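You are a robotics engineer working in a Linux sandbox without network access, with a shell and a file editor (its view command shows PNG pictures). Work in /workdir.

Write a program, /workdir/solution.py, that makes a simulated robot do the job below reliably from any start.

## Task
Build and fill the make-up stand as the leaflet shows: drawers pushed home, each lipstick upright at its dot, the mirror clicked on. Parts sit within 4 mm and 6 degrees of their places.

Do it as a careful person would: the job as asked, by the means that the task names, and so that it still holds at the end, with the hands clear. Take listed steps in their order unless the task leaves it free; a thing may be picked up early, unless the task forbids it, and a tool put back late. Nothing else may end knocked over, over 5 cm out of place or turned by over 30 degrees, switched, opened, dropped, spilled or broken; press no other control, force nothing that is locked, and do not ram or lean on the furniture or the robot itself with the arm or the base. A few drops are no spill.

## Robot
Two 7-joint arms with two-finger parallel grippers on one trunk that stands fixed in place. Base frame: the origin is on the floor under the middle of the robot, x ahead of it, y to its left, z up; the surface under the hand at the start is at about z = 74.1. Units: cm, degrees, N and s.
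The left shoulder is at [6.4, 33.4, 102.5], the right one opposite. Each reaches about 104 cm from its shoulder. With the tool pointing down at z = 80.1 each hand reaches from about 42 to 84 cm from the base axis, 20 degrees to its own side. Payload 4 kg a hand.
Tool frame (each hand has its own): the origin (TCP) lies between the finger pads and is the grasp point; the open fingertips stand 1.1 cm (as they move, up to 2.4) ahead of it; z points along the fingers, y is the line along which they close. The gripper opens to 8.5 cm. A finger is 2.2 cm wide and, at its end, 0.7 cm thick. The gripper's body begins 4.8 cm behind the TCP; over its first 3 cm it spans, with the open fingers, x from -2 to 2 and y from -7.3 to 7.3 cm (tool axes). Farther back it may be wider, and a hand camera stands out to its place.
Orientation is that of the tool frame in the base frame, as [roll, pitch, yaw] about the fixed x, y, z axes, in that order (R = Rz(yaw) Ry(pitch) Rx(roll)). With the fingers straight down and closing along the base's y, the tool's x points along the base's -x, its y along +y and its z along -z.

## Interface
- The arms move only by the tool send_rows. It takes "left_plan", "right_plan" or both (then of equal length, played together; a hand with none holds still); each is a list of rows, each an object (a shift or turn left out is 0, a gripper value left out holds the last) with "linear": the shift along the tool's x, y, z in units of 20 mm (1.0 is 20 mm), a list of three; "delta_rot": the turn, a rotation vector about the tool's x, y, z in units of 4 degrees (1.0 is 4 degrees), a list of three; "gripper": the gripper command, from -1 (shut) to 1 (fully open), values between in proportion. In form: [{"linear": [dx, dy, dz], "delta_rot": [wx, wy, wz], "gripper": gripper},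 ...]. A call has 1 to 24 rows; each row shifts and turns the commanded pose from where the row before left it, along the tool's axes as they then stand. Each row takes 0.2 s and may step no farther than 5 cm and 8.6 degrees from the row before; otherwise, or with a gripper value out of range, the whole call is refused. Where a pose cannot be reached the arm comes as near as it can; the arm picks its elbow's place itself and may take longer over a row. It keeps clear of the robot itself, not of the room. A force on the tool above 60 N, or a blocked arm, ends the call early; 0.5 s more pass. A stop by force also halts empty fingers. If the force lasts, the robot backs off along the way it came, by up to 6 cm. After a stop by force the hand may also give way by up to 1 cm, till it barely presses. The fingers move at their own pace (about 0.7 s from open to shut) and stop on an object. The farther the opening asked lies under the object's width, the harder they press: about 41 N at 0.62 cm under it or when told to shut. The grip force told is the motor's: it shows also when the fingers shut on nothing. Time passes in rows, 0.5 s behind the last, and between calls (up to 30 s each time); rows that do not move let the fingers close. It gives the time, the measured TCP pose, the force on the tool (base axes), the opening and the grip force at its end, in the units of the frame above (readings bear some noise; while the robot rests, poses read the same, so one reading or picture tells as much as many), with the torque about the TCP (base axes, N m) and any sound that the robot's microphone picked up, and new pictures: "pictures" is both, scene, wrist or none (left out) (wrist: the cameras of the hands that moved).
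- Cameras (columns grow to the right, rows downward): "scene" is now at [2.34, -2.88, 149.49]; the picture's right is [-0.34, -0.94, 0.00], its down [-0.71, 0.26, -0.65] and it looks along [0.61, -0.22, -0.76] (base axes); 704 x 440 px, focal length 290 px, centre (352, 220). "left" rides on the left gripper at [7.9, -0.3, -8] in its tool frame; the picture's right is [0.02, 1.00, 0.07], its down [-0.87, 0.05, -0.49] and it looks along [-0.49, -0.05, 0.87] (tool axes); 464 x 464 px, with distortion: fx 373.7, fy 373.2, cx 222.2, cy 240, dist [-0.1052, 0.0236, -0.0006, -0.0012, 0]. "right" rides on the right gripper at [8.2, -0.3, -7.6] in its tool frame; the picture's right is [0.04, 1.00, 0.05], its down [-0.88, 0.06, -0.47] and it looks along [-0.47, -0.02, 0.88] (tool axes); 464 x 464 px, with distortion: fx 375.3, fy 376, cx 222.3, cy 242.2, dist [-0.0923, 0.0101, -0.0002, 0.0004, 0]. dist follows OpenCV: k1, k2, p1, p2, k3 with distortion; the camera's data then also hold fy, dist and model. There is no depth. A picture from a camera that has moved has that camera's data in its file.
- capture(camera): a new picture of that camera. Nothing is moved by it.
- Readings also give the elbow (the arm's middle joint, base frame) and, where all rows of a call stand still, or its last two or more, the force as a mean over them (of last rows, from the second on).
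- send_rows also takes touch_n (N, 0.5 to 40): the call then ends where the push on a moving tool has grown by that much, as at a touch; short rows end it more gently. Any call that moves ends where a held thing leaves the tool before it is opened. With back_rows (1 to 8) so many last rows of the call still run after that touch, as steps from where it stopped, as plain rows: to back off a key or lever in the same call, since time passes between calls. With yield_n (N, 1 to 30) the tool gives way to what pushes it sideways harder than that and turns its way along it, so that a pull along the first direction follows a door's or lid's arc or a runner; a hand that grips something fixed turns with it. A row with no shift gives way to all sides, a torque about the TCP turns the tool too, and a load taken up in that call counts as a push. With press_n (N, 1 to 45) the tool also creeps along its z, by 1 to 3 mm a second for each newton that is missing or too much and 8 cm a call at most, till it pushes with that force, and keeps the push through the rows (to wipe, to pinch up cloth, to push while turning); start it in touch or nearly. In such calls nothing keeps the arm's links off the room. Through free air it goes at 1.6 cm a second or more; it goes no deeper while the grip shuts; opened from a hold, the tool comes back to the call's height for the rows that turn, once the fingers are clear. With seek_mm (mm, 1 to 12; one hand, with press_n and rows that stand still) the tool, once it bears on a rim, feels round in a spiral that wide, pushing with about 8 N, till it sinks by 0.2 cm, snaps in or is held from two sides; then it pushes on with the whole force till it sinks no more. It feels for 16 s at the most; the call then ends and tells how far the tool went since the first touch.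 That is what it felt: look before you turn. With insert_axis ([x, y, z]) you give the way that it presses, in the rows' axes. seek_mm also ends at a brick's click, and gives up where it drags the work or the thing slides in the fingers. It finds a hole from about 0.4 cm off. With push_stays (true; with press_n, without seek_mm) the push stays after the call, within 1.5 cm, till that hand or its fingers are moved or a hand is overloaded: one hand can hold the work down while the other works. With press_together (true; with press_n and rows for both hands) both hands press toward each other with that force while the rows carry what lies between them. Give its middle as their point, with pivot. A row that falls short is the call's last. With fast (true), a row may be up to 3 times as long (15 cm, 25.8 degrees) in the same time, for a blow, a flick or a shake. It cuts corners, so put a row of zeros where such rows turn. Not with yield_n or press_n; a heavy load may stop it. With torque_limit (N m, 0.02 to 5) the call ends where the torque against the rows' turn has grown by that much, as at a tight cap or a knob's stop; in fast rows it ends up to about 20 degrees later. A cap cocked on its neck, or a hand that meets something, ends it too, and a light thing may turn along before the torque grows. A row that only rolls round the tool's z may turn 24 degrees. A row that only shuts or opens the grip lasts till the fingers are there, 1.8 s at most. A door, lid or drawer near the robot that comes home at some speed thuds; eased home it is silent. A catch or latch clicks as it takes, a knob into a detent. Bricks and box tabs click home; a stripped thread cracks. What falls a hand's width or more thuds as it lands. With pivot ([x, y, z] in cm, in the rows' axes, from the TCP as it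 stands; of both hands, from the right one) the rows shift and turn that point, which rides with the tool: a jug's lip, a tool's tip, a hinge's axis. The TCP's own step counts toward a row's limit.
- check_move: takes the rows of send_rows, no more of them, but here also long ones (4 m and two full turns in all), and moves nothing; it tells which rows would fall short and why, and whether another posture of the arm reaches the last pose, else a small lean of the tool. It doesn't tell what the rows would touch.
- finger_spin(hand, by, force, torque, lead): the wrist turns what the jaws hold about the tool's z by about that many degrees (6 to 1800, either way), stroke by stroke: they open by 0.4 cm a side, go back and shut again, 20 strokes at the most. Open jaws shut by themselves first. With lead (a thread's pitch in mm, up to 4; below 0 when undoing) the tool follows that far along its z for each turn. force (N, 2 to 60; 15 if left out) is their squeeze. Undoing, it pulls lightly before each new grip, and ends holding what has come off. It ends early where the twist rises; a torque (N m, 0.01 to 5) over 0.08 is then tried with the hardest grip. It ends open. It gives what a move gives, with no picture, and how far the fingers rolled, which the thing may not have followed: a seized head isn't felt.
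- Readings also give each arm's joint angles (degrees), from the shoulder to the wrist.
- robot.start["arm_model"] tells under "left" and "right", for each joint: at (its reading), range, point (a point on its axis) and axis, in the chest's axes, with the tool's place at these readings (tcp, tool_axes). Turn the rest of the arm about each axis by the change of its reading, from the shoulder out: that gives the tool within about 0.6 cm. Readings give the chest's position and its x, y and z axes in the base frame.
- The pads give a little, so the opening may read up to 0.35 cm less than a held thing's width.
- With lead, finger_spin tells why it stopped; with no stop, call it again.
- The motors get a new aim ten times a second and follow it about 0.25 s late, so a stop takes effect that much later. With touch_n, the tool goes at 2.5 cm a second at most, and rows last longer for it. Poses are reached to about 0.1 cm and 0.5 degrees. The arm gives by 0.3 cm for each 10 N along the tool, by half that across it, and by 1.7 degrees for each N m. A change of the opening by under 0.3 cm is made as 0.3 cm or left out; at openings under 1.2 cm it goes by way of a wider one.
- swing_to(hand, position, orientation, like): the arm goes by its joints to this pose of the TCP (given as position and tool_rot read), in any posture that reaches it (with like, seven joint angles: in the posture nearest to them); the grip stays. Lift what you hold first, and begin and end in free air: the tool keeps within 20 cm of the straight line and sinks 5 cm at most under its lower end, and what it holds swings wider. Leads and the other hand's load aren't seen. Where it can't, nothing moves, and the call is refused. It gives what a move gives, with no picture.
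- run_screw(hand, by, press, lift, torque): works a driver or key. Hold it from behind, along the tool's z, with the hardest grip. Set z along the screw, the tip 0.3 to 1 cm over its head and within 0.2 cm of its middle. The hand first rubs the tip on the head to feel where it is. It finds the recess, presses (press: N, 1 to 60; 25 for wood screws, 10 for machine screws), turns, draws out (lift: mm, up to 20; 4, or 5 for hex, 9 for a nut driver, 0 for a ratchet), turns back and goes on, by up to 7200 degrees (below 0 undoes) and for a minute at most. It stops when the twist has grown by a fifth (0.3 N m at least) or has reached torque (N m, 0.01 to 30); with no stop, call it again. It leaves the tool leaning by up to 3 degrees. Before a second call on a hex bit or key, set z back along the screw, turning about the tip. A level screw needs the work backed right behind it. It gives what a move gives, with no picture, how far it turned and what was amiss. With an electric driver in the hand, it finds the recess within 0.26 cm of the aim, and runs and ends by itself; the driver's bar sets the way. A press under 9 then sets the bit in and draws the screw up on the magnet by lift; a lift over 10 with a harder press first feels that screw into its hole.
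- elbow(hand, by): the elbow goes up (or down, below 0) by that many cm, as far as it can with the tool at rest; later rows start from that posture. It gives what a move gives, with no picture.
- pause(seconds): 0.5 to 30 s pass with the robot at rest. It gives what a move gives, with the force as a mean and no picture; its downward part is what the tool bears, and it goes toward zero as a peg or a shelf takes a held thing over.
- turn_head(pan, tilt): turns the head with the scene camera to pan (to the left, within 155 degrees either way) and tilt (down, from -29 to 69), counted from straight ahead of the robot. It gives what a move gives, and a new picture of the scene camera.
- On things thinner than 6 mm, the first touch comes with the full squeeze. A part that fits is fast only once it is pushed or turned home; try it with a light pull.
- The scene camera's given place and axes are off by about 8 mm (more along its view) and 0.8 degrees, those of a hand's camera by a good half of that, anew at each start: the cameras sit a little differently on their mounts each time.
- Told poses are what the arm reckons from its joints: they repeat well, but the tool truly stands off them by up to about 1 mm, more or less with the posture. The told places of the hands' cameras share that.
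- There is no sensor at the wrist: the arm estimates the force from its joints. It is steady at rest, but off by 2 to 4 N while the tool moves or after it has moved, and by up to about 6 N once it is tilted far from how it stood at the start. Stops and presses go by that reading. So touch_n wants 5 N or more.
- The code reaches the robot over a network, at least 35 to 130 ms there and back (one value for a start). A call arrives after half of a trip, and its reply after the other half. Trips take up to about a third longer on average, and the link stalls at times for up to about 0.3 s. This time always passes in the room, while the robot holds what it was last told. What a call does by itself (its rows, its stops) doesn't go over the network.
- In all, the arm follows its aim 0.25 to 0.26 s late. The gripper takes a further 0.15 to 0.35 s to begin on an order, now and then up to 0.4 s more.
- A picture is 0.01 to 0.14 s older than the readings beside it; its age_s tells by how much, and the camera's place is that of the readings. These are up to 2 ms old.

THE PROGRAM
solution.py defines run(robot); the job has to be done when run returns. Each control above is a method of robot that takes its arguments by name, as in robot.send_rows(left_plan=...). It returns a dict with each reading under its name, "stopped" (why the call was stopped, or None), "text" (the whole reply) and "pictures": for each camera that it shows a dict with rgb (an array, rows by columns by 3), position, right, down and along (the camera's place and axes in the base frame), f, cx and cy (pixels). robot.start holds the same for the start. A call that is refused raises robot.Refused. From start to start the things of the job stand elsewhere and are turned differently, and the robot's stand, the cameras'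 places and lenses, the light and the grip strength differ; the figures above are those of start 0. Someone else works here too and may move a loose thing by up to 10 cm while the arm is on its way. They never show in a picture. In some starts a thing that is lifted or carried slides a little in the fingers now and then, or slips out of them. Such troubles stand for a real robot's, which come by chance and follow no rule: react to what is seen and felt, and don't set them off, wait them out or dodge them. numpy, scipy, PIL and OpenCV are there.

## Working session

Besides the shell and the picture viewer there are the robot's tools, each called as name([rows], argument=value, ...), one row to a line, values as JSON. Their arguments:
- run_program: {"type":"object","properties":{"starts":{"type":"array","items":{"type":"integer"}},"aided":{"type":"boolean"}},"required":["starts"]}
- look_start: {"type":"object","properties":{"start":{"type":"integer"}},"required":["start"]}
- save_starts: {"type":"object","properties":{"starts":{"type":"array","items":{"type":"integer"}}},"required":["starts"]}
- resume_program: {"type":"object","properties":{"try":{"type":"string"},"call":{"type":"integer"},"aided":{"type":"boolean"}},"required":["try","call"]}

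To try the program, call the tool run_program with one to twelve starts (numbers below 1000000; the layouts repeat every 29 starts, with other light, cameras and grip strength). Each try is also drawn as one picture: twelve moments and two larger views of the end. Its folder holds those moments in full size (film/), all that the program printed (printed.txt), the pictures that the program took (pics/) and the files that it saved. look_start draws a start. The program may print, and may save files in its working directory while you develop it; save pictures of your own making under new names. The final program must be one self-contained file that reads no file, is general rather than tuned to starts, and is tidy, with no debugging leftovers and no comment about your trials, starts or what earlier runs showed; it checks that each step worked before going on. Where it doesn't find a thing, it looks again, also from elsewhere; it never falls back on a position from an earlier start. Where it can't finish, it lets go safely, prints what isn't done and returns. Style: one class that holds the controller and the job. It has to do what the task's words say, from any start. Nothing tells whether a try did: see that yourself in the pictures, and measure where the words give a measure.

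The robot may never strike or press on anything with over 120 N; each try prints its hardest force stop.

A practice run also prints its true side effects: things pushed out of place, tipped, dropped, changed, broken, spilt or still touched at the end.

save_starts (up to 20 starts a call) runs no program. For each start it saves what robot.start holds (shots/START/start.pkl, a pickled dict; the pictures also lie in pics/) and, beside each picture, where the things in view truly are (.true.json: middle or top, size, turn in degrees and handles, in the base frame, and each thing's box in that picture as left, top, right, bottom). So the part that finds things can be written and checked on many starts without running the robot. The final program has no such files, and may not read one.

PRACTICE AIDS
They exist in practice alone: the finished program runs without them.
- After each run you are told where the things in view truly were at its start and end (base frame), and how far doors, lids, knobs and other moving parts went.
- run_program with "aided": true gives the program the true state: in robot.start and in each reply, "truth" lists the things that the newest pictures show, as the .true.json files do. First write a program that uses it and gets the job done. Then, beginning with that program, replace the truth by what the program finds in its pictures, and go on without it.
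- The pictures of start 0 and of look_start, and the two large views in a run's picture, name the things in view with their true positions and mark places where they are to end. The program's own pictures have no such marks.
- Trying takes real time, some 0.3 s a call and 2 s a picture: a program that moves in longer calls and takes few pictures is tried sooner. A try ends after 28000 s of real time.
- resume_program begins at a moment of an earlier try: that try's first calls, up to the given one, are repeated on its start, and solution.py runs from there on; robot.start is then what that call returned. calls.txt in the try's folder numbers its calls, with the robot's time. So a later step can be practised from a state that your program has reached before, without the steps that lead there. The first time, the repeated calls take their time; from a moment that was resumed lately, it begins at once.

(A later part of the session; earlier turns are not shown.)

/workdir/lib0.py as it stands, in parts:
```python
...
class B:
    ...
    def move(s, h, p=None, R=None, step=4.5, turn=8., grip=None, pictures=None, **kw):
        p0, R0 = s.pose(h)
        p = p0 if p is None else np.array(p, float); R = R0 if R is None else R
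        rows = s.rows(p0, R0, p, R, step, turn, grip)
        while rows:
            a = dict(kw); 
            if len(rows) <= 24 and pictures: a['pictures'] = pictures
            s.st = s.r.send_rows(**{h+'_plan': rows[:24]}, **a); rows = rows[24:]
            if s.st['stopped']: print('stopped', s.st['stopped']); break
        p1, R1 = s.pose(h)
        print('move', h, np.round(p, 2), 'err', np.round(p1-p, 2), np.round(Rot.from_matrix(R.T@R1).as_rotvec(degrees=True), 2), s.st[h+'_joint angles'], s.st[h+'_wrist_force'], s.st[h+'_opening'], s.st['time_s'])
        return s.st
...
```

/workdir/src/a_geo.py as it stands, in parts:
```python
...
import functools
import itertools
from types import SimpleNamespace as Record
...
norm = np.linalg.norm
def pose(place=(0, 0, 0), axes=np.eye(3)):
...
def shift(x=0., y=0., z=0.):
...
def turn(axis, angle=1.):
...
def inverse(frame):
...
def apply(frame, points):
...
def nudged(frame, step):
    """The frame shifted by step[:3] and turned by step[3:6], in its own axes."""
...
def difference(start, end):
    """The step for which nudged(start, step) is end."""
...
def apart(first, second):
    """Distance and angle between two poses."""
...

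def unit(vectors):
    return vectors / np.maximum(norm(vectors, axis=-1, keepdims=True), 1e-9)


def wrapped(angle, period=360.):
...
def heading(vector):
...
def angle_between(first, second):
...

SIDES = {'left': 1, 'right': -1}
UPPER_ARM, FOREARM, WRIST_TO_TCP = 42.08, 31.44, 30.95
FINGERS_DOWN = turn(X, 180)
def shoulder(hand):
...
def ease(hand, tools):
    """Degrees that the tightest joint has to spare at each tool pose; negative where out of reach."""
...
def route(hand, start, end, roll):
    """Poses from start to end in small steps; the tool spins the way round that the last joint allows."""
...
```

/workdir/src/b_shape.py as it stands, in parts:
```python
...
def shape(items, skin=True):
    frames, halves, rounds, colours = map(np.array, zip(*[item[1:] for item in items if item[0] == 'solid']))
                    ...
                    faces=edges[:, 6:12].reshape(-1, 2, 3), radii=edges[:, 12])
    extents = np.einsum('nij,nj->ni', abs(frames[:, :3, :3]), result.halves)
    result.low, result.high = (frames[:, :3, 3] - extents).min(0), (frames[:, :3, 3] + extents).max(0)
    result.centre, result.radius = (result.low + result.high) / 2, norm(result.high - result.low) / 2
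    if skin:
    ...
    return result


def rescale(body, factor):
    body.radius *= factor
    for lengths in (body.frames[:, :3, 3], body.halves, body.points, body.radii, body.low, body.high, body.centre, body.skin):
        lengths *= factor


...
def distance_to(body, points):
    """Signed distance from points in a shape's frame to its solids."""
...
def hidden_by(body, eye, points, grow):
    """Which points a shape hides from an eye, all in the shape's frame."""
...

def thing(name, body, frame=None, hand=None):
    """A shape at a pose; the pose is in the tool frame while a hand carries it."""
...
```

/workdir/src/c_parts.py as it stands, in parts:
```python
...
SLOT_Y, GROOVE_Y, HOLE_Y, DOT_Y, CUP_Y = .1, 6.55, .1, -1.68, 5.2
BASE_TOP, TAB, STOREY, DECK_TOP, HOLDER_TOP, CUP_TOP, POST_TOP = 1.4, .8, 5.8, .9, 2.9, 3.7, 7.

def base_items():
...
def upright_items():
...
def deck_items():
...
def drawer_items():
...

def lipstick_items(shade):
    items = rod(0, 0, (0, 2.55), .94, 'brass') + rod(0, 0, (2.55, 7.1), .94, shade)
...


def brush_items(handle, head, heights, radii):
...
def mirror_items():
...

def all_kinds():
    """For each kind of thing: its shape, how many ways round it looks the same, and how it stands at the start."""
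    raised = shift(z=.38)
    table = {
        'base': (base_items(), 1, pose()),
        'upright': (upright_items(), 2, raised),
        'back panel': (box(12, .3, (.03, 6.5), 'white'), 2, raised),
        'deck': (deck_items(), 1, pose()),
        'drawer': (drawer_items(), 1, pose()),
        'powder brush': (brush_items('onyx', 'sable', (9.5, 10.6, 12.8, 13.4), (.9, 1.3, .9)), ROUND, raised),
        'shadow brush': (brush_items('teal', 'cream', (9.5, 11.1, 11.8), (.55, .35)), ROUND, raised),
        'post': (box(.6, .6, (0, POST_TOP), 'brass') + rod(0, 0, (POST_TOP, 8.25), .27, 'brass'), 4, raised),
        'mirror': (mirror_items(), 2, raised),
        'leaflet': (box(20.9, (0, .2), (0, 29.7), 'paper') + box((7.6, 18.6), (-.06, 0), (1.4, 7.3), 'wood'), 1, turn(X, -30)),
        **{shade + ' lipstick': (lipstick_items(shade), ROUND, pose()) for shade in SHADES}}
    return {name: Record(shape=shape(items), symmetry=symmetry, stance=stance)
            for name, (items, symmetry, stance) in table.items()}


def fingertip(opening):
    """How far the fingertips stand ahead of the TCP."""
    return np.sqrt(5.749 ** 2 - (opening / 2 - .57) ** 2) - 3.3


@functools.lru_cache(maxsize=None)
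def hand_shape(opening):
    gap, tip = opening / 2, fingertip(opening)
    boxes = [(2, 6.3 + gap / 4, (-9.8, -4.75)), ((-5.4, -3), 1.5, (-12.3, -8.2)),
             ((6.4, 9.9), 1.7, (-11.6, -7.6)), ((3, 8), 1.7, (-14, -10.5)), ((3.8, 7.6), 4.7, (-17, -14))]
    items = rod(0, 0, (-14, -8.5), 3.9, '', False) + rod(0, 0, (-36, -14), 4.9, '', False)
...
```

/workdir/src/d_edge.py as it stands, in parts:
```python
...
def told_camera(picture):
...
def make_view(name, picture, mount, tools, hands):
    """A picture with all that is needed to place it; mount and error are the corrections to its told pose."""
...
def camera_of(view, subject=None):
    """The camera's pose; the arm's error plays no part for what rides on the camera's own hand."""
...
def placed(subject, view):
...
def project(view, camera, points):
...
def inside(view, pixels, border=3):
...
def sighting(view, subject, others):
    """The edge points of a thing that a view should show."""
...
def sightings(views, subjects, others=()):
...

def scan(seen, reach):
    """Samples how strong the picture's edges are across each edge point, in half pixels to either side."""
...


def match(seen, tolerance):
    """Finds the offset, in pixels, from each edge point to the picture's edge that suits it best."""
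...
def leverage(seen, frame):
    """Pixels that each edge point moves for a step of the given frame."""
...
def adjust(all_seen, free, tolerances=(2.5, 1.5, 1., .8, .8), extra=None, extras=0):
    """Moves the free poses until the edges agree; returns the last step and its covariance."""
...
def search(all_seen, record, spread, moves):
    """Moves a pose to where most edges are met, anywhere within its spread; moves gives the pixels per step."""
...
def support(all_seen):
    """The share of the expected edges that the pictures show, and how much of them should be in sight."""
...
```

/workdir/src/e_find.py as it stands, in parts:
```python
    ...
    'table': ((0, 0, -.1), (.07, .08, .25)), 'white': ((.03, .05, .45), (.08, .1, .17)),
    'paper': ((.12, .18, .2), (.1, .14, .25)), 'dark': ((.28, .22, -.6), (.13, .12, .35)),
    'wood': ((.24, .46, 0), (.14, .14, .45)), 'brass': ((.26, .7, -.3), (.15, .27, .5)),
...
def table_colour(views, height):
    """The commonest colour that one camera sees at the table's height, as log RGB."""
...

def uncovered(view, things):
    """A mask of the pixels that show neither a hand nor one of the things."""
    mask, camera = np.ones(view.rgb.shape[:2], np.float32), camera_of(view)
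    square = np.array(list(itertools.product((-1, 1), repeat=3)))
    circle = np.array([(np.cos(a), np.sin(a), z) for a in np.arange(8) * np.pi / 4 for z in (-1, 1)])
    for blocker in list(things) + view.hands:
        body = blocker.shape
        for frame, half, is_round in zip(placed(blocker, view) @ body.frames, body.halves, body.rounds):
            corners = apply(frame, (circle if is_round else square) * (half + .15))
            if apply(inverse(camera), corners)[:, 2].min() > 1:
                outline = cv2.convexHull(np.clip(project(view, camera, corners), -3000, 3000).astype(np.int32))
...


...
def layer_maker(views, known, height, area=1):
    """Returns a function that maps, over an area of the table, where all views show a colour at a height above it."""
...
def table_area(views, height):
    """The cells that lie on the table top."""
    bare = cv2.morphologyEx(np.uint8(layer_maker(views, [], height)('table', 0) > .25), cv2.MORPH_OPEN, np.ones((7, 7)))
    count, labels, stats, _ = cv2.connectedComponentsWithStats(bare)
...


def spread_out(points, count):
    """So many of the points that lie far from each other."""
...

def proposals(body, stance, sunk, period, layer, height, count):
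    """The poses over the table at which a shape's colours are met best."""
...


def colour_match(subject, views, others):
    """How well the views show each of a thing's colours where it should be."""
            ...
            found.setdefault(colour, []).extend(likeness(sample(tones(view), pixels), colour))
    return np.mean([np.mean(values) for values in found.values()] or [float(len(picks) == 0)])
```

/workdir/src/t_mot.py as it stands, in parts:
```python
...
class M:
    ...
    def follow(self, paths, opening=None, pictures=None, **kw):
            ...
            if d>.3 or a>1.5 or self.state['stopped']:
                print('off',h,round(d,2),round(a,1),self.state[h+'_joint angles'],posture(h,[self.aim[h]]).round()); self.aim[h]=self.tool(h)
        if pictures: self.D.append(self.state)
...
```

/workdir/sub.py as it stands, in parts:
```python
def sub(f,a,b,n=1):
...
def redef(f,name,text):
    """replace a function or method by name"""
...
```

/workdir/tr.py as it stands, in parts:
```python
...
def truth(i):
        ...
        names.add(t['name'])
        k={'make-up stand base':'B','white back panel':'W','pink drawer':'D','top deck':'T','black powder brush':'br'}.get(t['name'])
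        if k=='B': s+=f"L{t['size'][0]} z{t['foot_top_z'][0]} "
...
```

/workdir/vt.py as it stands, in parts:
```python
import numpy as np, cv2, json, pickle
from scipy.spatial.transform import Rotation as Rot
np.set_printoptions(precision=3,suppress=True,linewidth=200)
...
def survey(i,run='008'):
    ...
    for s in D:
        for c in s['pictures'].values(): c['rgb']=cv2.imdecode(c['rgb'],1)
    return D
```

View /workdir/v/a.jpg

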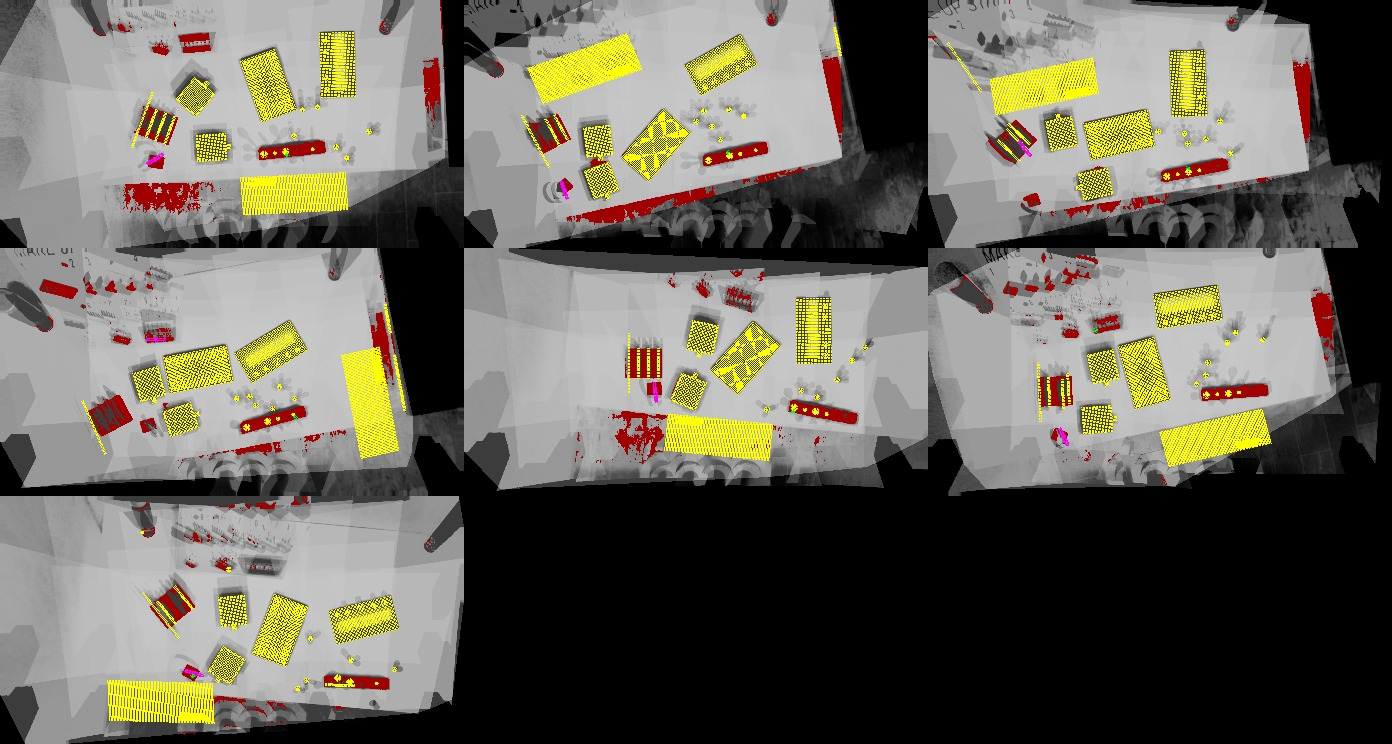

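```bash
cd /workdir && python - <<'E'
from sub import *
sub('c',"(box(20.9, (0, .2), (0, 29.7), 'paper') + box((7.6, 18.6), (-.06, 0), (1.4, 7.3), 'wood'), 1,","(leaflet_items(), 1,")
sub('c',"def all_kinds():",'''def leaflet_items():
    """The board, with the wooden patches of its two boldest drawings."""
    patches = ((6.1, 18.4), (1.7, 3.5)), ((6.1, 18.4), (5.4, 7.7)), ((-5, -1), (2.4, 4))
    return box(20.9, (0, .2), (0, 29.7), '') + sum((box(xs, (-.06, 0), zs, 'wood', False) for xs, zs in patches), [])


def grips(width, closing, xs, ys, zs, cost=0.):
    """Ways to hold a part at the given points, with the fingers closing along X or Y and the tool leaning about that."""
    return [Record(width=width, closing=closing, point=np.array(point, float), lean=lean,
                   cost=cost + .004 * lean ** 2 + .6 * norm(np.abs(point) - np.abs([xs[0], ys[0], zs[0]])),
                   axes=turn(Z, heading(closing) - 90 + flip) @ turn(Y, lean) @ FINGERS_DOWN, flip=flip)
            for point in itertools.product(xs, ys, zs) for flip in (0, 180) for lean in range(-60, 61, 10)]


def all_kinds():''')
redef('c','all_kinds','''
def all_kinds():
    """Each kind of thing: how many ways round it looks the same, how it stands at first, how deep in its holder."""
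    def kind(items, symmetry, holds, depth=0., stance=pose(), sunk=0.):
        return Record(shape=shape(items), symmetry=symmetry, stance=stance, sunk=sunk, depth=depth,
                      turns=np.array([turn(Z, 360 * i / symmetry) for i in range(symmetry)]),
                      grips=[grip for grip in holds if symmetry == 1 or not grip.flip])

    raised = shift(z=.38)
    by_handle = grips(1.2, Y, [0], [0], [7, 6, 8])
    return {
        'base': kind(base_items(), 1, []),
        'upright': kind(upright_items(), 2, grips(.8, X, [0], [0, -2, 2], [5.2, 6.3]), TAB, raised, 1.2),
        'back panel': kind(box(12, .3, (.03, 6.5), 'white'), 2, grips(.6, Y, [-2.5, 2.5, -5, 5], [0], [4.4, 5.5]), TAB, raised),
        'deck': kind(deck_items(), 1, grips(4.2, Y, [0, -2.8, 2.8], [-.3], [2.3, 2.7])
                     + grips(2.36, X, [0], [CUP_Y], [2.7], 20), TAB),
        'drawer': kind(drawer_items(), 1, grips(.39, Y, [-2.4, 2.4], [-5.8], [4]) + grips(1.5, X, [0], [-7.4], [3.1], 6)
                       + grips(.39, X, [-5.15, 5.15], [-3.5], [4], 9) + grips(.39, Y, [0], [5.8], [4], 3)),
        'powder brush': kind(brush_items('onyx', 'sable', (9.5, 10.6, 12.8, 13.4), (.9, 1.3, .9)),
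                             ROUND, by_handle, CUP_TOP - DECK_TOP, raised, 2.3),
        'shadow brush': kind(brush_items('teal', 'cream', (9.5, 11.1, 11.8), (.55, .35)),
                             ROUND, by_handle, CUP_TOP - DECK_TOP, raised, 2.3),
        'post': kind(box(.6, .6, (0, POST_TOP), 'brass') + rod(0, 0, (POST_TOP, POST_TOP + PIN), .27, 'brass'),
                     4, grips(1.2, Y, [0], [0], [5.4]), CUP_TOP - DECK_TOP, raised, 2.3),
        'mirror': kind(mirror_items(), 2, grips(1., Y, [0], [0], [7]), PIN, raised),
        'leaflet': kind(leaflet_items(), 1, [], stance=turn(X, -30)),
        **{shade + ' lipstick': kind(lipstick_items(shade), ROUND, grips(1.88, Y, [0], [0], [5.3]), HOLDER_TOP - DECK_TOP)
           for shade in SHADES}}
''')
sub('c',"CUP_TOP, POST_TOP = 1.4, .8, 5.8, .9, 2.9, 3.7, 7.","CUP_TOP, POST_TOP, PIN = 1.4, .8, 5.8, .9, 2.9, 3.7, 7., 1.25")
sub('e',"    'paper': ((.12, .18, .2), (.1, .14, .25)), 'dark'","    'dark'")
sub('e',"('table', 0) > .25","('table', 0) > .35")
sub('e',"return np.mean([np.mean(values) for values in found.values()] or [float(len(picks) == 0)])","shares = [np.mean(values) for values in found.values()] or [float(len(picks) == 0)]\n    return np.prod(shares) ** (1 / len(shares))")
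redef('e','proposals','''
def marks_of(body, stance, sunk):
    """Weighted points at which a shape so standing shows each of its colours, and points beside it where it doesn't."""
    points, normals = apply(stance, body.skin), body.normals @ stance[:3, :3].T
    usable = (body.colours != '') & (body.skin[:, 2] >= sunk) & (normals[:, 2] > -.4)
    usable &= (body.colours != 'white') | (points[:, 2] > points[body.colours == 'white', 2].max(initial=0) - .1)
    colours, counts = np.unique(body.colours[usable], return_counts=True)
    marks = []
    for colour, share in zip(colours, np.sqrt(counts) / np.sqrt(counts).sum()):
        own = usable & (body.colours == colour)
        beside = np.vstack([points[own] + apply(turn(Z, angle), X) for angle in range(0, 360, 45)])
        beside = beside[KDTree(points[own, :2]).query(beside[:, :2])[0] > .9]
        for places, weight in (((points - .25 * normals)[own], share), (beside, -.8 * share)):
            places = spread_out(places, int(40 * share) + 1)
            marks += [Record(place=place, colour=colour, weight=np.float32(weight / len(places))) for place in places]
    return marks


def proposals(marks, period, layer, area):
    """Yields the level poses in an area at which the marks are met best, each with its score."""
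    places = np.array([mark.place for mark in marks])
    rows, columns = np.nonzero(area)
    corner = np.array([rows.min(), columns.min()])
    area = area[corner[0]:rows.max() + 1, corner[1]:columns.max() + 1]
    layers = [mark.weight * np.pad(layer(mark.colour, round(mark.place[2] / .7) * .7), 90) for mark in marks]
    yaws = np.arange(0, period, min(15., 45 / norm(places[:, :2], axis=1).max()))
    scores = np.zeros((len(yaws),) + area.shape, np.float32)
    for score, yaw in zip(scores, yaws):
        for (i, j), padded in zip(np.rint(apply(turn(Z, yaw), places)[:, :2] / CELL).astype(int) + corner + 90, layers):
            score += padded[i:i + area.shape[0], j:j + area.shape[1]]
        score *= area
    while True:
        k, i, j = np.unravel_index(scores.argmax(), scores.shape)
        yield scores[k, i, j], shift(*(GRID_ORIGIN + CELL * (corner + (i, j)))) @ turn(Z, yaws[k])
        scores[abs(wrapped(yaws - yaws[k], period)) < 25, max(i - 4, 0):i + 5, max(j - 4, 0):j + 5] = 0
''')
sub('a',"from scipy.spatial.transform","from scipy.spatial import KDTree\nfrom scipy.spatial.transform")
sub('a',"import itertools","import heapq\nimport itertools")
# corners of solids, shared by masks and the table check
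sub('b',"""    extents = np.einsum('nij,nj->ni', abs(frames[:, :3, :3]), result.halves)
    result.low, result.high = (frames[:, :3, 3] - extents).min(0), (frames[:, :3, 3] + extents).max(0)
""","""    octagon = np.array([(np.cos(angle), np.sin(angle), z) for angle in np.arange(8) * np.pi / 4 for z in (-1, 1)])
    result.corners = np.array([apply(frame, half * (octagon if is_round else octagon.round()))
                               for frame, half, is_round in zip(frames, halves, rounds)])
    result.low, result.high = result.corners.min((0, 1)), result.corners.max((0, 1))
""")
sub('b',"body.centre, body.skin):","body.centre,\n                    body.corners, body.skin):")
redef('e','uncovered','''
def uncovered(view, things):
    """A mask of the pixels that show neither a hand nor one of the things."""
    mask, camera = np.ones(view.rgb.shape[:2], np.float32), camera_of(view)
    for blocker in list(things) + view.hands:
        corners = apply(placed(blocker, view), blocker.shape.corners)
        for pixels in project(view, camera, corners[apply(inverse(camera), corners)[..., 2].min(1) > 1]):
            cv2.fillConvexPoly(mask, cv2.convexHull(np.clip(pixels, -3000, 3000).astype(np.int32)), 0)
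    return cv2.erode(mask, np.ones((3, 3)))
''')
sub('b',"def thing(",'''def gap_to(body, frame, points, enough):
    """The distance from a placed shape to the nearest of the points, counted up to what is enough."""
    local = (points - frame[:3, 3]) @ frame[:3, :3]
    for axis in range(3):
        local = local[abs(local[:, axis] - body.centre[axis]) < body.high[axis] - body.centre[axis] + enough]
    return distance_to(body, local).min(initial=enough)


def thing(''')
redef('d','visible','''
def unhidden(eye, points, blockers):
    """Which points an eye sees past the blockers, given as (shape, pose, margin)."""
    seen, rays = np.ones(len(points), bool), unit(points - eye)
    for body, frame, margin in blockers:
        towards = apply(frame, body.centre) - eye
        near = seen & (towards @ towards - (rays @ towards) ** 2 < body.radius ** 2)
        if near.any():
            back = inverse(frame)
            seen[near] = ~hidden_by(body, apply(back, eye), apply(back, points[near]), margin)
    return seen


def visible(view, points, things, subject=None):
    camera = camera_of(view, subject)
    seen = inside(view, project(view, camera, points))
    if seen.any():
        blockers = [(item, -.04) for item in things] + [(hand, .12) for hand in view.hands if hand is not subject]
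        seen[seen] = unhidden(camera[:3, 3], points[seen], [(item.shape, placed(item, view), m) for item, m in blockers])
    return seen
''')
redef('a','posture','''
def arm_links(hand, tools, swivel=0.):
    """Upper arm, forearm and elbow axis for an array of tool poses, with the elbow swivelled from straight up."""
    reach = tools[:, :3, 3] - WRIST_TO_TCP * tools[:, :3, 2] - shoulder(hand)
    length = np.clip(norm(reach, axis=1, keepdims=True), 15, UPPER_ARM + FOREARM - 1e-3)
    ahead = unit(reach)
    across = unit(np.cross(Z, ahead))
    up = np.cos(np.radians(swivel)) * np.cross(ahead, across) + np.sin(np.radians(swivel)) * across
    along = (UPPER_ARM ** 2 - FOREARM ** 2 + length ** 2) / (2 * length)
    upper = along * ahead + np.sqrt(UPPER_ARM ** 2 - along ** 2) * up
    return upper, length * ahead - upper, np.cross(up, ahead)


def posture(hand, tools, swivel=0.):
    """Joint angles for an array of tool poses."""
    tools = np.asarray(tools)
    *links, hinge = arm_links(hand, tools, swivel)
    upper, lower = (np.stack([np.cross(hinge, link), hinge, link], axis=2) for link in map(unit, links))
    wrist = lower.transpose(0, 2, 1) @ tools[:, :3, :3] * [-1, -1, 1]

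    def ball_joint(m):
        return [np.arctan2(m[:, 1, 2], m[:, 0, 2]), np.arccos(np.clip(m[:, 2, 2], -1, 1)),
                np.arctan2(m[:, 2, 1], -m[:, 2, 0])]

    bend = np.arccos(np.clip((upper[:, :, 2] * lower[:, :, 2]).sum(1), -1, 1))
    side = SIDES[hand]
    return np.degrees(ball_joint(upper) + [bend] + ball_joint(wrist)).T * [-side, 1, side, 1, side, 1, side]


def arm_balls(hand, tools):
    """Balls (x, y, z, radius) that enclose an arm at each of the tool poses."""
    tools = np.asarray(tools)
    upper, lower, _ = arm_links(hand, tools)
    balls = [((tools @ [x, 0, z, 1])[:, :3], radius)
             for x, z, radius in ((0, -1, 5.5), (0, -7, 7.5), (8, -9.5, 3), (1.5, -15, 7.5), (0, -23, 5.5))]
    balls += [(shoulder(hand) + upper + share * lower, 6) for share in (.25, .5, .75, 1)]
    balls += [(shoulder(hand) + share * upper, 7) for share in (.5, .75, 1)]
    return np.vstack([np.c_[centres, np.full(len(tools), radius)] for centres, radius in balls])


def ball_gap(first, second):
    return (norm(first[:, None, :3] - second[:, :3], axis=2) - first[:, None, 3] - second[:, 3]).min()


def drawn_in(hand, tool):
    """The tool pose, shifted level toward the shoulder where the arm would be overstretched."""
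    reach = tool[:3, 3] - WRIST_TO_TCP * tool[:3, 2] - shoulder(hand)
    excess = norm(reach[:2]) - np.sqrt(max(70.5 ** 2 - reach[2] ** 2, 0))
    return pose(-max(excess, 0) * unit(reach * [1, 1, 0])) @ tool
''')
sub('a',"SIDES = {'left': 1, 'right': -1}","SIDES = {'left': 1, 'right': -1}\nOTHER = {'left': 'right', 'right': 'left'}")
E
cat > src/f_move.py <<'E'


# ---------------------------------------------------------------- the controller and the job

WIDE_OPEN = 8.5
ON_TABLE = np.array([.4, .4, .05, .1, .1, 2.5])  # how far a pose may be off: three shifts and three turns
ARM_ERROR = np.array([.06, .06, .06, .1, .1, .1])
FOUND = .45  # edge support times colour match from which a thing counts as seen


class StandBuilder:
    def __init__(self, robot):
        self.robot, self.state = robot, robot.start
        self.aims = {hand: self.tool(hand) for hand in SIDES}
        self.mounts = {hand: Record(pose=pose(), told=inverse(self.tool(hand)) @ told_camera(robot.start['pictures'][hand]))
                       for hand in SIDES}
        self.parks = {hand: shift(40, 44 * side, 110) @ turn(Y, -15) @ FINGERS_DOWN for hand, side in SIDES.items()}
        self.kinds = all_kinds()
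        self.scale, self.height = 1., 74.  # of the kit and of the table; both are measured in the survey
        self.things = []  # all that has been found
        self.stand = []  # the parts that sit in their places
        self.holders = np.zeros((0, 3))  # points on the dark rack, block and plate that the parts come in
        self.table = self.base = None

    # ------------------------------------------------------------ moving

    def tool(self, hand):
        axes = Rotation.from_euler('xyz', self.state[hand + '_tool_rot'], degrees=True).as_matrix()
        return pose(self.state[hand + '_position'], axes)

    def opening(self, hand):
        return self.state[hand + '_opening']

    def held(self, hand):
        return [item for item in self.things if item.hand == hand]

    def where(self, item):
        return self.tool(item.hand) @ item.pose if item.hand else item.pose

    def play(self, paths, opening=None, **options):
        """Leads hands through lists of poses; returns why they were stopped, or None."""
        count, plans = max(map(len, paths.values())), {}
        grip = {} if opening is None else {'gripper': float(np.clip(2 * opening / WIDE_OPEN - 1, -1, 1))}
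        for hand, path in paths.items():
            path = [self.aims[hand]] + path + path[-1:] * (count - len(path))
            plans[hand + '_plan'] = [{'linear': (step[:3] / 2).tolist(), 'delta_rot': (step[3:] / 4).tolist(), **grip}
                                     for step in map(difference, path, path[1:])]
            self.aims[hand] = path[-1]
        for first in range(0, count, 24):
            self.state = self.robot.send_rows(**{key: rows[first:first + 24] for key, rows in plans.items()}, **options)
            if self.state['stopped']:
                break
        log_play(self, paths, opening, options)  #D
        for hand in paths:
            distance, angle = apart(self.aims[hand], self.tool(hand))
            if self.state['stopped'] or 'press_n' in options or distance > .6 or angle > 2.5:
                self.aims[hand] = self.tool(hand)
        return self.state['stopped']

    def move(self, hand, goal, step=2., **options):
        """A short straight move that ends at rest."""
        start = self.aims[hand]
        change = difference(start, goal)
        count = int(max(norm(change[:3]), norm(change[3:]) / 2) / step) + 1
        return self.play({hand: [nudged(start, change * (i + 1) / count) for i in range(count)] + [goal]}, **options)

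    def set_opening(self, hand, opening):
        self.play({hand: [self.aims[hand]] * 2}, opening)

    def obstacles(self, without=()):
        return np.vstack([self.holders] + [apply(item.pose, item.shape.skin) for item in self.things
                                           if not item.hand and all(item is not other for other in without)])

    def clearance(self, body, frames, points, enough):
        """The least distance of a shape, at any of the poses, from the points and from the table."""
        centres = np.array([apply(frame, body.centre) for frame in frames])
        reach = body.radius + enough
        points = points[((points > centres.min(0) - reach) & (points < centres.max(0) + reach)).all(1)]
        return min(min(gap_to(body, frame, points, enough), apply(frame, body.corners)[..., 2].min() - self.height)
                   for frame in frames)

    def room(self, hand, tool, points, enough=3.):
        """The clearance of a hand as it is now, with what it holds, at a tool pose."""
        load = [(hand_shape(round(self.opening(hand), 1)), tool)] + [(item.shape, tool @ item.pose) for item in self.held(hand)]
        return min(self.clearance(body, [frame], points, enough) for body, frame in load)

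    def arm_gap(self, hand, tools):
        """How near an arm and its load come to the other arm and its load, at any of the tool poses."""
        def balls(side, poses):
            loads = [np.c_[apply(tool @ item.pose, spread_out(item.shape.corners.reshape(-1, 3), 10)), np.ones(10)]
                     for item in self.held(side) for tool in poses]
            return np.vstack([arm_balls(side, poses)] + loads)

        return ball_gap(balls(hand, tools), balls(OTHER[hand], [self.tool(OTHER[hand])]))

    def plan_travel(self, hand, goal):
        """The lowest way to a pose that keeps clear of everything on the table."""
        start, points = self.aims[hand], self.obstacles()
        ends = [(end[:3, 3], self.room(hand, end, points)) for end in (start, goal)]
        best = None
        for rise, lean in itertools.product((0, 3, 6, 10, 15, 21, 28), (0, 25)):
            level = max(start[2, 3], goal[2, 3]) + rise
            stops = [shift(z=min(level, max(end[2, 3], self.height + 38)) - end[2, 3]) @ end for end in (start, goal)]
            stops = [drawn_in(hand, pose(stop[:3, 3], (turn(Y, -lean) @ stop)[:3, :3])) for stop in stops]
            path, roll = [start], self.state[hand + '_joint angles'][6]
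            for stop in stops + [goal]:
                if sum(apart(path[-1], stop)) > .01:
                    path += route(hand, path[-1], stop, roll)
            squeeze = max(min([2.5] + [free - .4 + .1 * norm(tool[:3, 3] - end) for end, free in ends])
                          - self.room(hand, tool, points)
                          for first, second in zip(path, path[1:] + [goal])
                          for tool in (nudged(first, difference(first, second) / 2), second))
            fault = 20 * max(squeeze, 0) + max(-ease(hand, path[1:] + [goal]).min(), 0)
            if best is None or fault < best[0]:
                best = fault, path[1:] + [goal] * 2
            if fault == 0:
                break
        log('travel fault', hand, best[0], rise, lean) if best[0] else None  #D
        if best[0] > 50:
            raise RuntimeError('there is no free way for the arm')
        return best[1]

    def travel(self, hand, goal, later=()):
        """Moves through free air; the other arm makes way for this and for the poses that come later."""
        path = self.plan_travel(hand, goal)
        if goal is not self.parks[hand] and self.arm_gap(hand, path + list(later)) < 5:
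            self.park(OTHER[hand])
        stopped = self.play({hand: path})
        distance, angle = apart(self.tool(hand), goal)
        if stopped or distance > .6 or angle > 2.5:
            raise RuntimeError(f'the {hand} arm did not arrive: {stopped or "out of reach"}')

    def park(self, hand):
        if apart(self.tool(hand), self.parks[hand])[0] > 2:
            self.travel(hand, self.parks[hand])
E
cat > src/g_see.py <<'E'

    # ------------------------------------------------------------ looking

    def picture(self, hand):
        shot, mount = self.robot.capture(camera=hand)['pictures'][hand], self.mounts[hand]
        tools = {hand: told_camera(shot) @ inverse(mount.told), OTHER[hand]: self.tool(OTHER[hand])}
        return make_view(hand, shot, mount, tools, [thing('hand', hand_shape(self.opening(side)), pose(), side) for side in tools])

    def viewpoint(self, hand, points, distance, dislike):
        """The best tool pose from which to see the points, and its cost; dislike rates the lines of sight."""
        target, camera = points.mean(0), self.mounts[hand].told @ self.mounts[hand].pose
        obstacles, other = self.obstacles(), OTHER[hand]
        blockers = [(item.shape, self.where(item), -.1) for item in self.things]
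        blockers.append((hand_shape(round(self.opening(other), 1)), self.tool(other), .3))
        tools = np.vstack([pose(target) @ GAZES @ shift(z=-distance - more) @ turn(X, -7) @ inverse(camera) for more in (0, 7, 16)])
        towards = apply(inverse(self.aims[hand] @ camera @ turn(X, 7)), target)
        if angle_between(towards, Z) < 14 and norm(towards) > distance - 5:
            tools = np.vstack([tools, self.aims[hand][None]])
        eyes = (tools @ camera)[:, :3, 3]
        costs = self.strain(hand, tools, 10) + dislike(unit(target - eyes)) + .5 * abs(norm(target - eyes, axis=1) - distance)
        costs += 4 * (norm(tools[:, :3, 3] - self.aims[hand][:3, 3], axis=1) > .1)
        best = np.inf, None
        for index in np.argsort(costs):
            if costs[index] >= best[0]:
                break
            if self.arm_gap(hand, [tools[index]]) > 6:
                cost = costs[index] + 25 * (1 - unhidden(eyes[index], points, blockers).mean())
                if cost < best[0] and self.clearance(hand_shape(WIDE_OPEN), [tools[index]], obstacles, 4) > 3.9:
                    best = cost, tools[index]
        return best

    def look_at(self, points, distance, dislike, hands=SIDES):
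        """A picture of the points by the free hand that sees them best, as a list of one view or none."""
        options = [(*self.viewpoint(hand, points, distance, dislike), hand) for hand in hands if not self.held(hand)]
        cost, tool, hand = min(options, key=lambda option: option[0])
        log('look_at', hand, cost)  #D
        if tool is None:
            return []
        if sum(apart(tool, self.aims[hand])) > .1:
            self.travel(hand, tool)
        if self.opening(hand) < 8:
            self.set_opening(hand, WIDE_OPEN)
        return [self.picture(hand)]

    def look_round(self, place, distance, count, hands=SIDES):
        """Pictures of a place from several sides."""
        views = []

        def dislike(rays):
            return 20 * abs(rays[:, 2] + .85) + sum(30 * np.maximum(rays @ view.told[:3, 2] - .5, 0) for view in views)

        for _ in range(count):
            views += self.look_at(np.array([place]), distance, dislike, hands)
        return views

    def sweep(self, skew=0):
        """Pictures of the whole table from above, by both hands at once."""
        columns = [((8, 0), (-50, -6)), ((27, 8), (-30, 0)), ((44, 22), (-10, 0))]
        views = []
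        for x, lean, row in ((66, 36, columns), (45, 27, columns[::-1])):
            for column in row:
                goals = {hand: shift(x - skew / 4, y, self.height + 38) @ turn(X, roll) @ turn(Z, -skew * SIDES[hand])
                         @ turn(Y, -lean) @ FINGERS_DOWN for hand, (y, roll) in zip(SIDES, column)}
                views += self.look_from(goals, WIDE_OPEN)
        return views

    def look_from(self, goals, opening):
        """Takes both hands, high above the table, to their goals, and a picture with each."""
        paths = {}
        for hand, goal in goals.items():
            above = drawn_in(hand, shift(z=goal[2, 3] - self.aims[hand][2, 3]) @ self.aims[hand])
            roll = self.state[hand + '_joint angles'][6]
            paths[hand] = route(hand, self.aims[hand], above, roll) + route(hand, above, goal, roll) + [goal] * 2
        self.play(paths, opening)
        return [self.picture(hand) for hand in goals]

    # ------------------------------------------------------------ finding

    def resize(self, factor):
        self.scale *= factor
        for name, kind in self.kinds.items():
            rescale(kind.shape, 1 if name == 'leaflet' else factor)

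    def spread(self, item, spread):
        """The spread of a thing's pose, without the turn that a round thing doesn't show."""
        return np.array(spread, float) * [1, 1, 1, 1, 1, self.kinds[item.name].symmetry != ROUND]

    def overlaps(self, item, others):
        points = apply(item.pose, item.shape.skin)
        return any((distance_to(other.shape, apply(inverse(self.where(other)), points)) < -.15).mean() > .04 for other in others
                   if norm(self.where(other)[:3, 3] - item.pose[:3, 3]) < item.shape.radius + other.shape.radius)

    def likeliest(self, name, views, others, stances, near=None, height_doubt=.15):
        """The best match in the views for a kind of thing that is none of the others, with its score."""
        kind, area = self.kinds[name], self.table
        if near is not None:
            area = area * (norm(GRID_ORIGIN + CELL * np.stack(np.indices(GRID_CELLS), -1) - near[:2], axis=2) < 22)
        layer = layer_maker(views, others, self.height, self.table)

        def offers(stance, sunk):
            period = 360 / kind.symmetry if stance[2, 2] > .99 else 360
            for score, frame in proposals(marks_of(kind.shape, stance, sunk), period, layer, area if area.any() else self.table):
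                item = thing(name, kind.shape, shift(z=self.height) @ frame @ stance)
                item.sunk = sunk
                yield score, item

        best = -1., None
        ranked = heapq.merge(*itertools.starmap(offers, stances), key=lambda offer: -offer[0])
        for rank, (_, item) in enumerate(itertools.islice(ranked, 20)):
            upward = abs(item.pose[2, :3])
            shifts = (.25 + .05 * (kind.shape.high - kind.shape.low)) * (1 - upward) + height_doubt * upward
            spread = self.spread(item, np.r_[shifts, .5 + 2.5 * upward])
            if kind.shape.radius < 5.5:
                adjust(sightings(views, [item], others), [(item, spread * [1, 1, 1, 1, 1, 4], item.pose)], (3, 2))
            result = fit(item, views, spread, others, wide=kind.shape.radius >= 5.5)
            score = result.support * result.amount / (result.amount + 8) * colour_match(item, views, others)
            if score > best[0] and not self.overlaps(item, others):
                best = score, item
            if best[0] > FOUND + .1 and rank >= (6 if kind.symmetry == 1 else 1):
                break
        log('likeliest', name, best[0], rank, best[1] and best[1].pose[:3, 3])  #D
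        return best

    def find(self, name, views, near=None, stances=None, **options):
        """Finds a thing that isn't known yet. Where the views don't show it, more are taken and added to them."""
        kind = self.kinds[name]
        for attempt in range(6):
            score, item = self.likeliest(name, views, self.things, stances or [(kind.stance, kind.sunk)],
                                         near if attempt < 3 else None, **options)
            if score > FOUND - .02 * attempt:
                self.things.append(item)
                return item
            place = near if near is not None and attempt == 0 else item and apply(item.pose, item.shape.centre)
            if attempt in (2, 4) or place is None:
                for hand in SIDES:
                    self.park(hand)
                views += self.sweep(20 * attempt - 10)
            else:
                views += self.look_round(place, 22 + kind.shape.radius, 2)
        raise LookupError(f'the {name} is nowhere to be seen')

    def calibrate_on_fingers(self, hand, views):
        """Finds how a camera sits on its hand from where it shows the fingers."""
        mount, trials = self.mounts[hand], []
        for offset in (-.7, 0, .7):
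            mount.pose = shift(y=offset)
            search(finger_sightings(views), mount, [.4, .3, .5, .1, .1, .4],
                   lambda seen: -leverage(seen, camera_of(seen.view, seen.subject)))
            fingers = finger_sightings(views)
            adjust(fingers, [(mount, np.full(6, .5), pose())])
            trials.append((support(fingers)[0], mount.pose))
        mount.pose = max(trials, key=lambda trial: trial[0])[1]

    def calibrate(self, views, parts):
        """Fits the cameras' mounts, the kit's scale and the table's height to parts that stand on the table."""
        def scale_and_height(seen):
            outward = ((seen.world - seen.subject.pose[:3, 3]) * seen.gain).sum(1)
            return np.c_[.03 * outward, seen.gain[:, 2]] * (seen.subject.hand is None)

        for tolerance in (5, 4, 3, 2, 1.5, 1, .8, .8):
            for part in parts:
                part.pose = levelled(part.pose, self.height)
            free = [(mount, np.full(6, .5), pose()) for mount in self.mounts.values()]
            free += [(view.error, .6 * ARM_ERROR, pose()) for view in views]
            free += [(part, np.array([1, 1, 0, 0, 0, 5.]), part.pose) for part in parts]
            step, _ = adjust(sightings(views, parts, self.things) + finger_sightings(views[:6]), free, (tolerance,),
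                             scale_and_height, 2)
            self.resize(1 + .03 * step[-2])
            self.height += step[-1]
        log('calibrated', self.scale * 26.4, self.height, *[difference(pose(), m.pose) for m in self.mounts.values()], support(sightings(views, parts, self.things))[0], support(finger_sightings(views[:6]))[0])  #D

    def survey(self):
        """Calibrates the hand cameras and finds all parts and what stands in their way."""
        views = self.look_from({hand: shift(58, y, self.height + 38) @ turn(Y, -30) @ FINGERS_DOWN
                                for hand, y in zip(SIDES, (16, -30))}, 2.5) + self.sweep()
        for hand, mount in self.mounts.items():
            own = [view for view in views if view.name == hand]
            self.calibrate_on_fingers(hand, own[:2])
            mount.table = table_colour(own, self.height)
        self.resize(.96)
        self.table = table_area(views, self.height)
        large = ('base', 'deck', 'drawer', 'drawer')
        self.height = np.median([self.find(name, views, height_doubt=.8).pose[2, 3] for name in large])
        self.calibrate(views, self.things)
        self.things = []
        self.base, *_ = parts = [self.find(name, views) for name in large]
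        self.find('leaflet', views)
        for hand, side in SIDES.items():
            self.parks[hand][1, 3] = side * max(44, side * self.base.pose[1, 3] + 42)
        for hand in SIDES:
            self.park(OTHER[hand])
            views += self.look_round(self.base.pose[:3, 3], 34, 3, [hand])
        self.calibrate(views, parts)
        uprights = [self.find('upright', views) for _ in SLOTS]
        self.find('back panel', views, np.mean([part.pose[:3, 3] for part in uprights], axis=0) + 4 * Z)
        for shade in SHADES:
            self.find(shade + ' lipstick', views)
        brushes = [self.find(name, views) for name in CUPS for _ in CUPS[name]]
        self.find('post', views, np.mean([part.pose[:3, 3] for part in brushes], axis=0) + 5 * Z)
        self.find('mirror', views)
        layer = layer_maker(views, self.things, self.height, self.table)
        dark = cv2.morphologyEx(np.uint8(np.maximum(layer('dark', .4), layer('dark', 2.6)) > .55), cv2.MORPH_OPEN, np.ones((4, 4)))
        cells = GRID_ORIGIN + 2 * CELL * np.argwhere(dark[::2, ::2])
        self.holders = np.vstack([np.c_[cells, np.full(len(cells), self.height + z)] for z in (.9, 2.6)])
        log_survey(self, views)  #D
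E
python - <<'E'
from sub import *
sub('a',"def unit(vectors)",'''def levelled(frame, z):
    return shift(frame[0, 3], frame[1, 3], z) @ turn(Z, heading(frame[:, 0]))


def unit(vectors)''')
sub('d',"def scan(seen",'''def finger_sightings(views):
    return [sighting(view, view.hands[0], ()) for view in views]


def scan(seen''')
sub('f',"\n\n\nclass StandBuilder","""
GAZES = np.array([turn(Z, bearing) @ turn(X, -90 - dip) @ turn(Z, roll)  # ways for a camera to face
                  for bearing in range(0, 360, 20) for dip in (25, 40, 57, 75) for roll in range(0, 360, 30)])


class StandBuilder""")
sub('f',"    def plan_travel(",'''    def strain(self, hand, tools, spare=2.):
        """A cost for each tool pose: for joints near their limits and for spinning the wrist; infinite out of reach."""
        margin = ease(hand, tools)
        spin = abs(posture(hand, tools)[:, 6] - self.state[hand + '_joint angles'][6])
        wrists = tools[:, :3, 3] - WRIST_TO_TCP * tools[:, :3, 2]
        return np.where((margin > spare) & (wrists[:, 0] > 18), .02 * np.maximum(28 - margin, 0) ** 2 + .01 * spin, np.inf)

    def plan_travel(''')
E
cat > src/z_log.py <<'E'


# ---------------------------------------------------------------- development only
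import pickle, time, os, traceback
np.set_printoptions(precision=2, suppress=True, linewidth=200)
LOG = Record(file=None, t0=time.time(), calls=0, shots=0)


def log(*words):
    def text(w):
        if isinstance(w, (float, np.floating)): return f'{w:.2f}'
        if isinstance(w, np.ndarray) and w.shape == (4, 4): return text(np.r_[w[:3, 3], Rotation.from_matrix(w[:3, :3]).as_euler('xyz', degrees=True).round(1)])
        if isinstance(w, np.ndarray): return '[' + ' '.join(f'{x:g}' for x in (w.ravel().round(2) + 0.)) + ']'
        return str(w)
    print(f'{LOG.calls} {time.time() - LOG.t0:.0f}s', *map(text, words), file=LOG.file, flush=True)


def log_play(self, paths, opening, options):
    if LOG.file:
        for h in paths:
            t = self.tool(h)
            log('   .', h[0], len(paths[h]), t[:3, 3], 'err', t[:3, 3] - self.aims[h][:3, 3], apart(t, self.aims[h])[1], 'F', np.array(self.state[h + '_wrist_force']),
                'open', self.opening(h), options or '', self.state['stopped'] or '', *[l for l in self.state['text'].split('\n') if 'sound' in l or 'heard' in l])


def log_survey(self, views):
    if LOG.file:
        pickle.dump({k: v for k, v in self.__dict__.items() if k != 'robot'}, open('world.pkl', 'wb'))


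def overlay(view, all_seen, k=2):
    im = cv2.resize((255 * (view.rgb[:, :, ::-1] / 255) ** .8).astype(np.uint8), None, fx=k, fy=k, interpolation=cv2.INTER_CUBIC)
    for s in all_seen:
        if s.view is view:
            match(s, 1.)
            for p, o, w in zip(s.pixels, s.offsets, s.strength):
                cv2.circle(im, tuple(np.rint(((p + .5) * k - .5) * 8).astype(int).tolist()), 9, (0, 255, 0) if abs(o) < 1.2 and w > .4 else (0, 0, 255), -1, cv2.LINE_AA, 3)
    return im


def log_fit(self, tag, views, items):
    if LOG.file and views:
        os.makedirs('fits', exist_ok=True)
        seen = sightings(views, items, self.things)
        cv2.imwrite(f'fit_{LOG.calls:04d}_{tag}.jpg', np.hstack([overlay(v, seen) for v in views]), [1, 88])
        light = [Record(**{**v.__dict__, 'smooth': None, 'tones': None, 'rgb': cv2.imencode('.png', v.rgb)[1], 'hands': [(h.hand, 2 * abs(h.shape.points[:, 1]).min()) for h in v.hands]}) for v in views]
        with open('fits.pkl', 'ab') as f:
            pickle.dump(dict(call=LOG.calls, tag=tag, views=light, scale=self.scale, height=self.height, items=[[t is i for t in self.things].index(True) for i in items],
                             things=[(t.name, t.pose, t.hand, t.sunk) for t in self.things]), f)


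class Recorder:
    def __init__(self, robot):
        self.robot, self.start, self.Refused = robot, robot.start, robot.Refused
        self.file = open('tape.pkl', 'wb'); self.keep('start', {}, robot.start)

    def keep(self, name, kw, reply):
        reply = dict(reply, pictures={k: dict(p, rgb=cv2.imencode('.png', p['rgb'])[1]) for k, p in (reply.get('pictures') or {}).items()})
        pickle.dump((name, kw, reply), self.file); self.file.flush()

    def __getattr__(self, name):
        def call(**kw):
            reply = getattr(self.robot, name)(**kw); LOG.calls += 1; self.keep(name, kw, reply)
            return reply
        return call
E
cat > dev.py <<'E'
import glob,pickle,time,sys
for _f in sorted(glob.glob('/workdir/src/[a-e]_*.py')): exec(compile(open(_f).read(),_f,'exec'))
open('/tmp/cls.py','w').write(''.join(open(f).read() for f in sorted(glob.glob('/workdir/src/[f-m]_*.py'))))
for _f in ('/tmp/cls.py','/workdir/src/z_log.py'): exec(compile(open(_f).read(),_f,'exec'))
def wire(im,view,body,F,k=1,col=(0,255,255)):
    C=camera_of(view)
    for P in apply(F,body.corners):
        if apply(inverse(C),P)[:,2].min()>1: cv2.polylines(im,[cv2.convexHull((project(view,C,P)*k).astype(np.int32))],True,col,1,cv2.LINE_AA)
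def sheet(ims,cols,f='/workdir/v/a.jpg'):
    ims=list(ims)
    while len(ims)%cols: ims.append(0*ims[0])
    cv2.imwrite(f,np.vstack([np.hstack(ims[i:i+cols]) for i in range(0,len(ims),cols)]),[1,92])
def ray(v,u):
    K=np.array([[v.focal[0],0,v.centre[0]],[0,v.focal[1],v.centre[1]],[0,0,1]])
    x=cv2.undistortPoints(np.array([[u]],float),K,np.array(v.lens,float))[0,0];C=camera_of(v);return C[:3,3],unit(C[:3,:3]@np.r_[x,1])
def plan_map(p,extra=()):
    im=cv2.cvtColor(np.uint8(p.table*110),8)
    def put(P,col):
        c=np.clip(np.rint((P[:,:2]-GRID_ORIGIN)/CELL).astype(int),0,np.array(GRID_CELLS)-1); im[c[:,0],c[:,1]]=col
    put(p.holders,(0,0,255))
    for t in p.things: put(apply(p.where(t),t.shape.skin),{'post':(0,255,0),'mirror':(255,0,255)}.get(t.name,(0,255,255)))
    for P,col in extra: put(P,col)
    return im[::-1,::-1].copy()
E
cat > /tmp/q.py <<'E'
import sys; sys.path.insert(0,'/workdir')
import dev
from dev import *
import vt
from tr import truth
RUNS=[(9,'010'),(25,'010'),(2,'011'),(7,'011'),(12,'011'),(21,'011'),(29,'011')]
ims=[]
class B(StandBuilder):
    def look_from(self,g,o):
        if not self.D: return []
        self.state=self.D.pop(0); self.robot.capture=lambda camera: self.state
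        return [self.picture(h) for h in SIDES]
    def park(self,h): pass
    def look_round(self,*a): return []
    def find(self,name,views,near=None,**o):
        k=self.kinds[name]; s,it=self.likeliest(name,views,self.things,[(k.stance,k.sunk)],near,**o); self.things.append(it)
        d=[norm(apply(it.pose,it.shape.centre)-x['centre']) for x in T if name in x['name'] and 'brush' not in name]
        print(f"{name[:4]}{s*100:.0f}"+(f"!{min(d):.1f}" if d and min(d)>.4 and not o else ''),end=' '); return it
dev.log=lambda *a:0
for i,run in RUNS:
    D=vt.survey(i,run); T=truth(i); b=B(Record(start=D[0])); b.D=D[1:]; t0=time.time(); print(i,end=': '); b.survey(); print(round(time.time()-t0),'s')
    pickle.dump({k: v for k, v in b.__dict__.items() if k != 'robot'}, open(f'/workdir/w/{i}.pkl', 'wb'))
    ims.append(plan_map(b))
sheet(ims,3)
E
mkdir -p w; python /tmp/q.py
```

```text
9: base74 deck64 draw70 draw70 base82 deck67 draw79 draw75 leaf56 upri75 upri77 upri77 back87 ruby54 rose62 cora62 plum50 coco57 onyx56 powd49 powd46 shad52 shad49 post26 mirr40 27 s
25: base87 deck77 draw77 draw74 base89 deck79 draw77 draw74 leaf71 upri72 upri68 upri63 back84 ruby56 rose67 cora73 plum63 coco69 onyx70 powd54 powd45 shad59 shad51 post29 mirr52 29 s
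2: base63 deck49 draw64 draw64 base85 deck65 draw79 draw77 leaf72 upri79 upri75 upri73 back86 ruby56 rose66 cora71 plum58 coco66 onyx62 powd55 powd50 shad61 shad55 post29 mirr44 32 s
7: base79 deck63 draw78 draw73 base84 deck67 draw78 draw77 leaf75 upri80 upri70 upri66 back76 ruby60 rose61 cora68 plum59 coco64 onyx66 powd52 powd48 shad61 shad59 post31 mirr40 30 s
12: base76 deck55 draw70 draw64 base87 deck65 draw81 draw80 leaf75 upri85 upri84 upri78 back80 ruby60 rose65 cora72 plum58 coco69 onyx71 powd53 powd44 shad56 shad54 post25 mirr47 25 s
21: base72 deck61 draw73 draw68 base84 deck76 draw78 draw76 leaf62 upri82 upri82 upri82 back91 ruby62 rose67 cora71 plum57 coco57 onyx54 powd54 powd36 shad59 shad57 post24 mirr51 25 s
29: base77 deck64 draw69 draw64 base84 deck64 draw82 draw79 leaf75 upri68 upri80 upri79 back82 ruby41!19.3 rose17!19.6 cora70 plum41 coco32!12.9 onyx61 powd38 powd36 shad24 shad20 post32 mirr45 27 s
```

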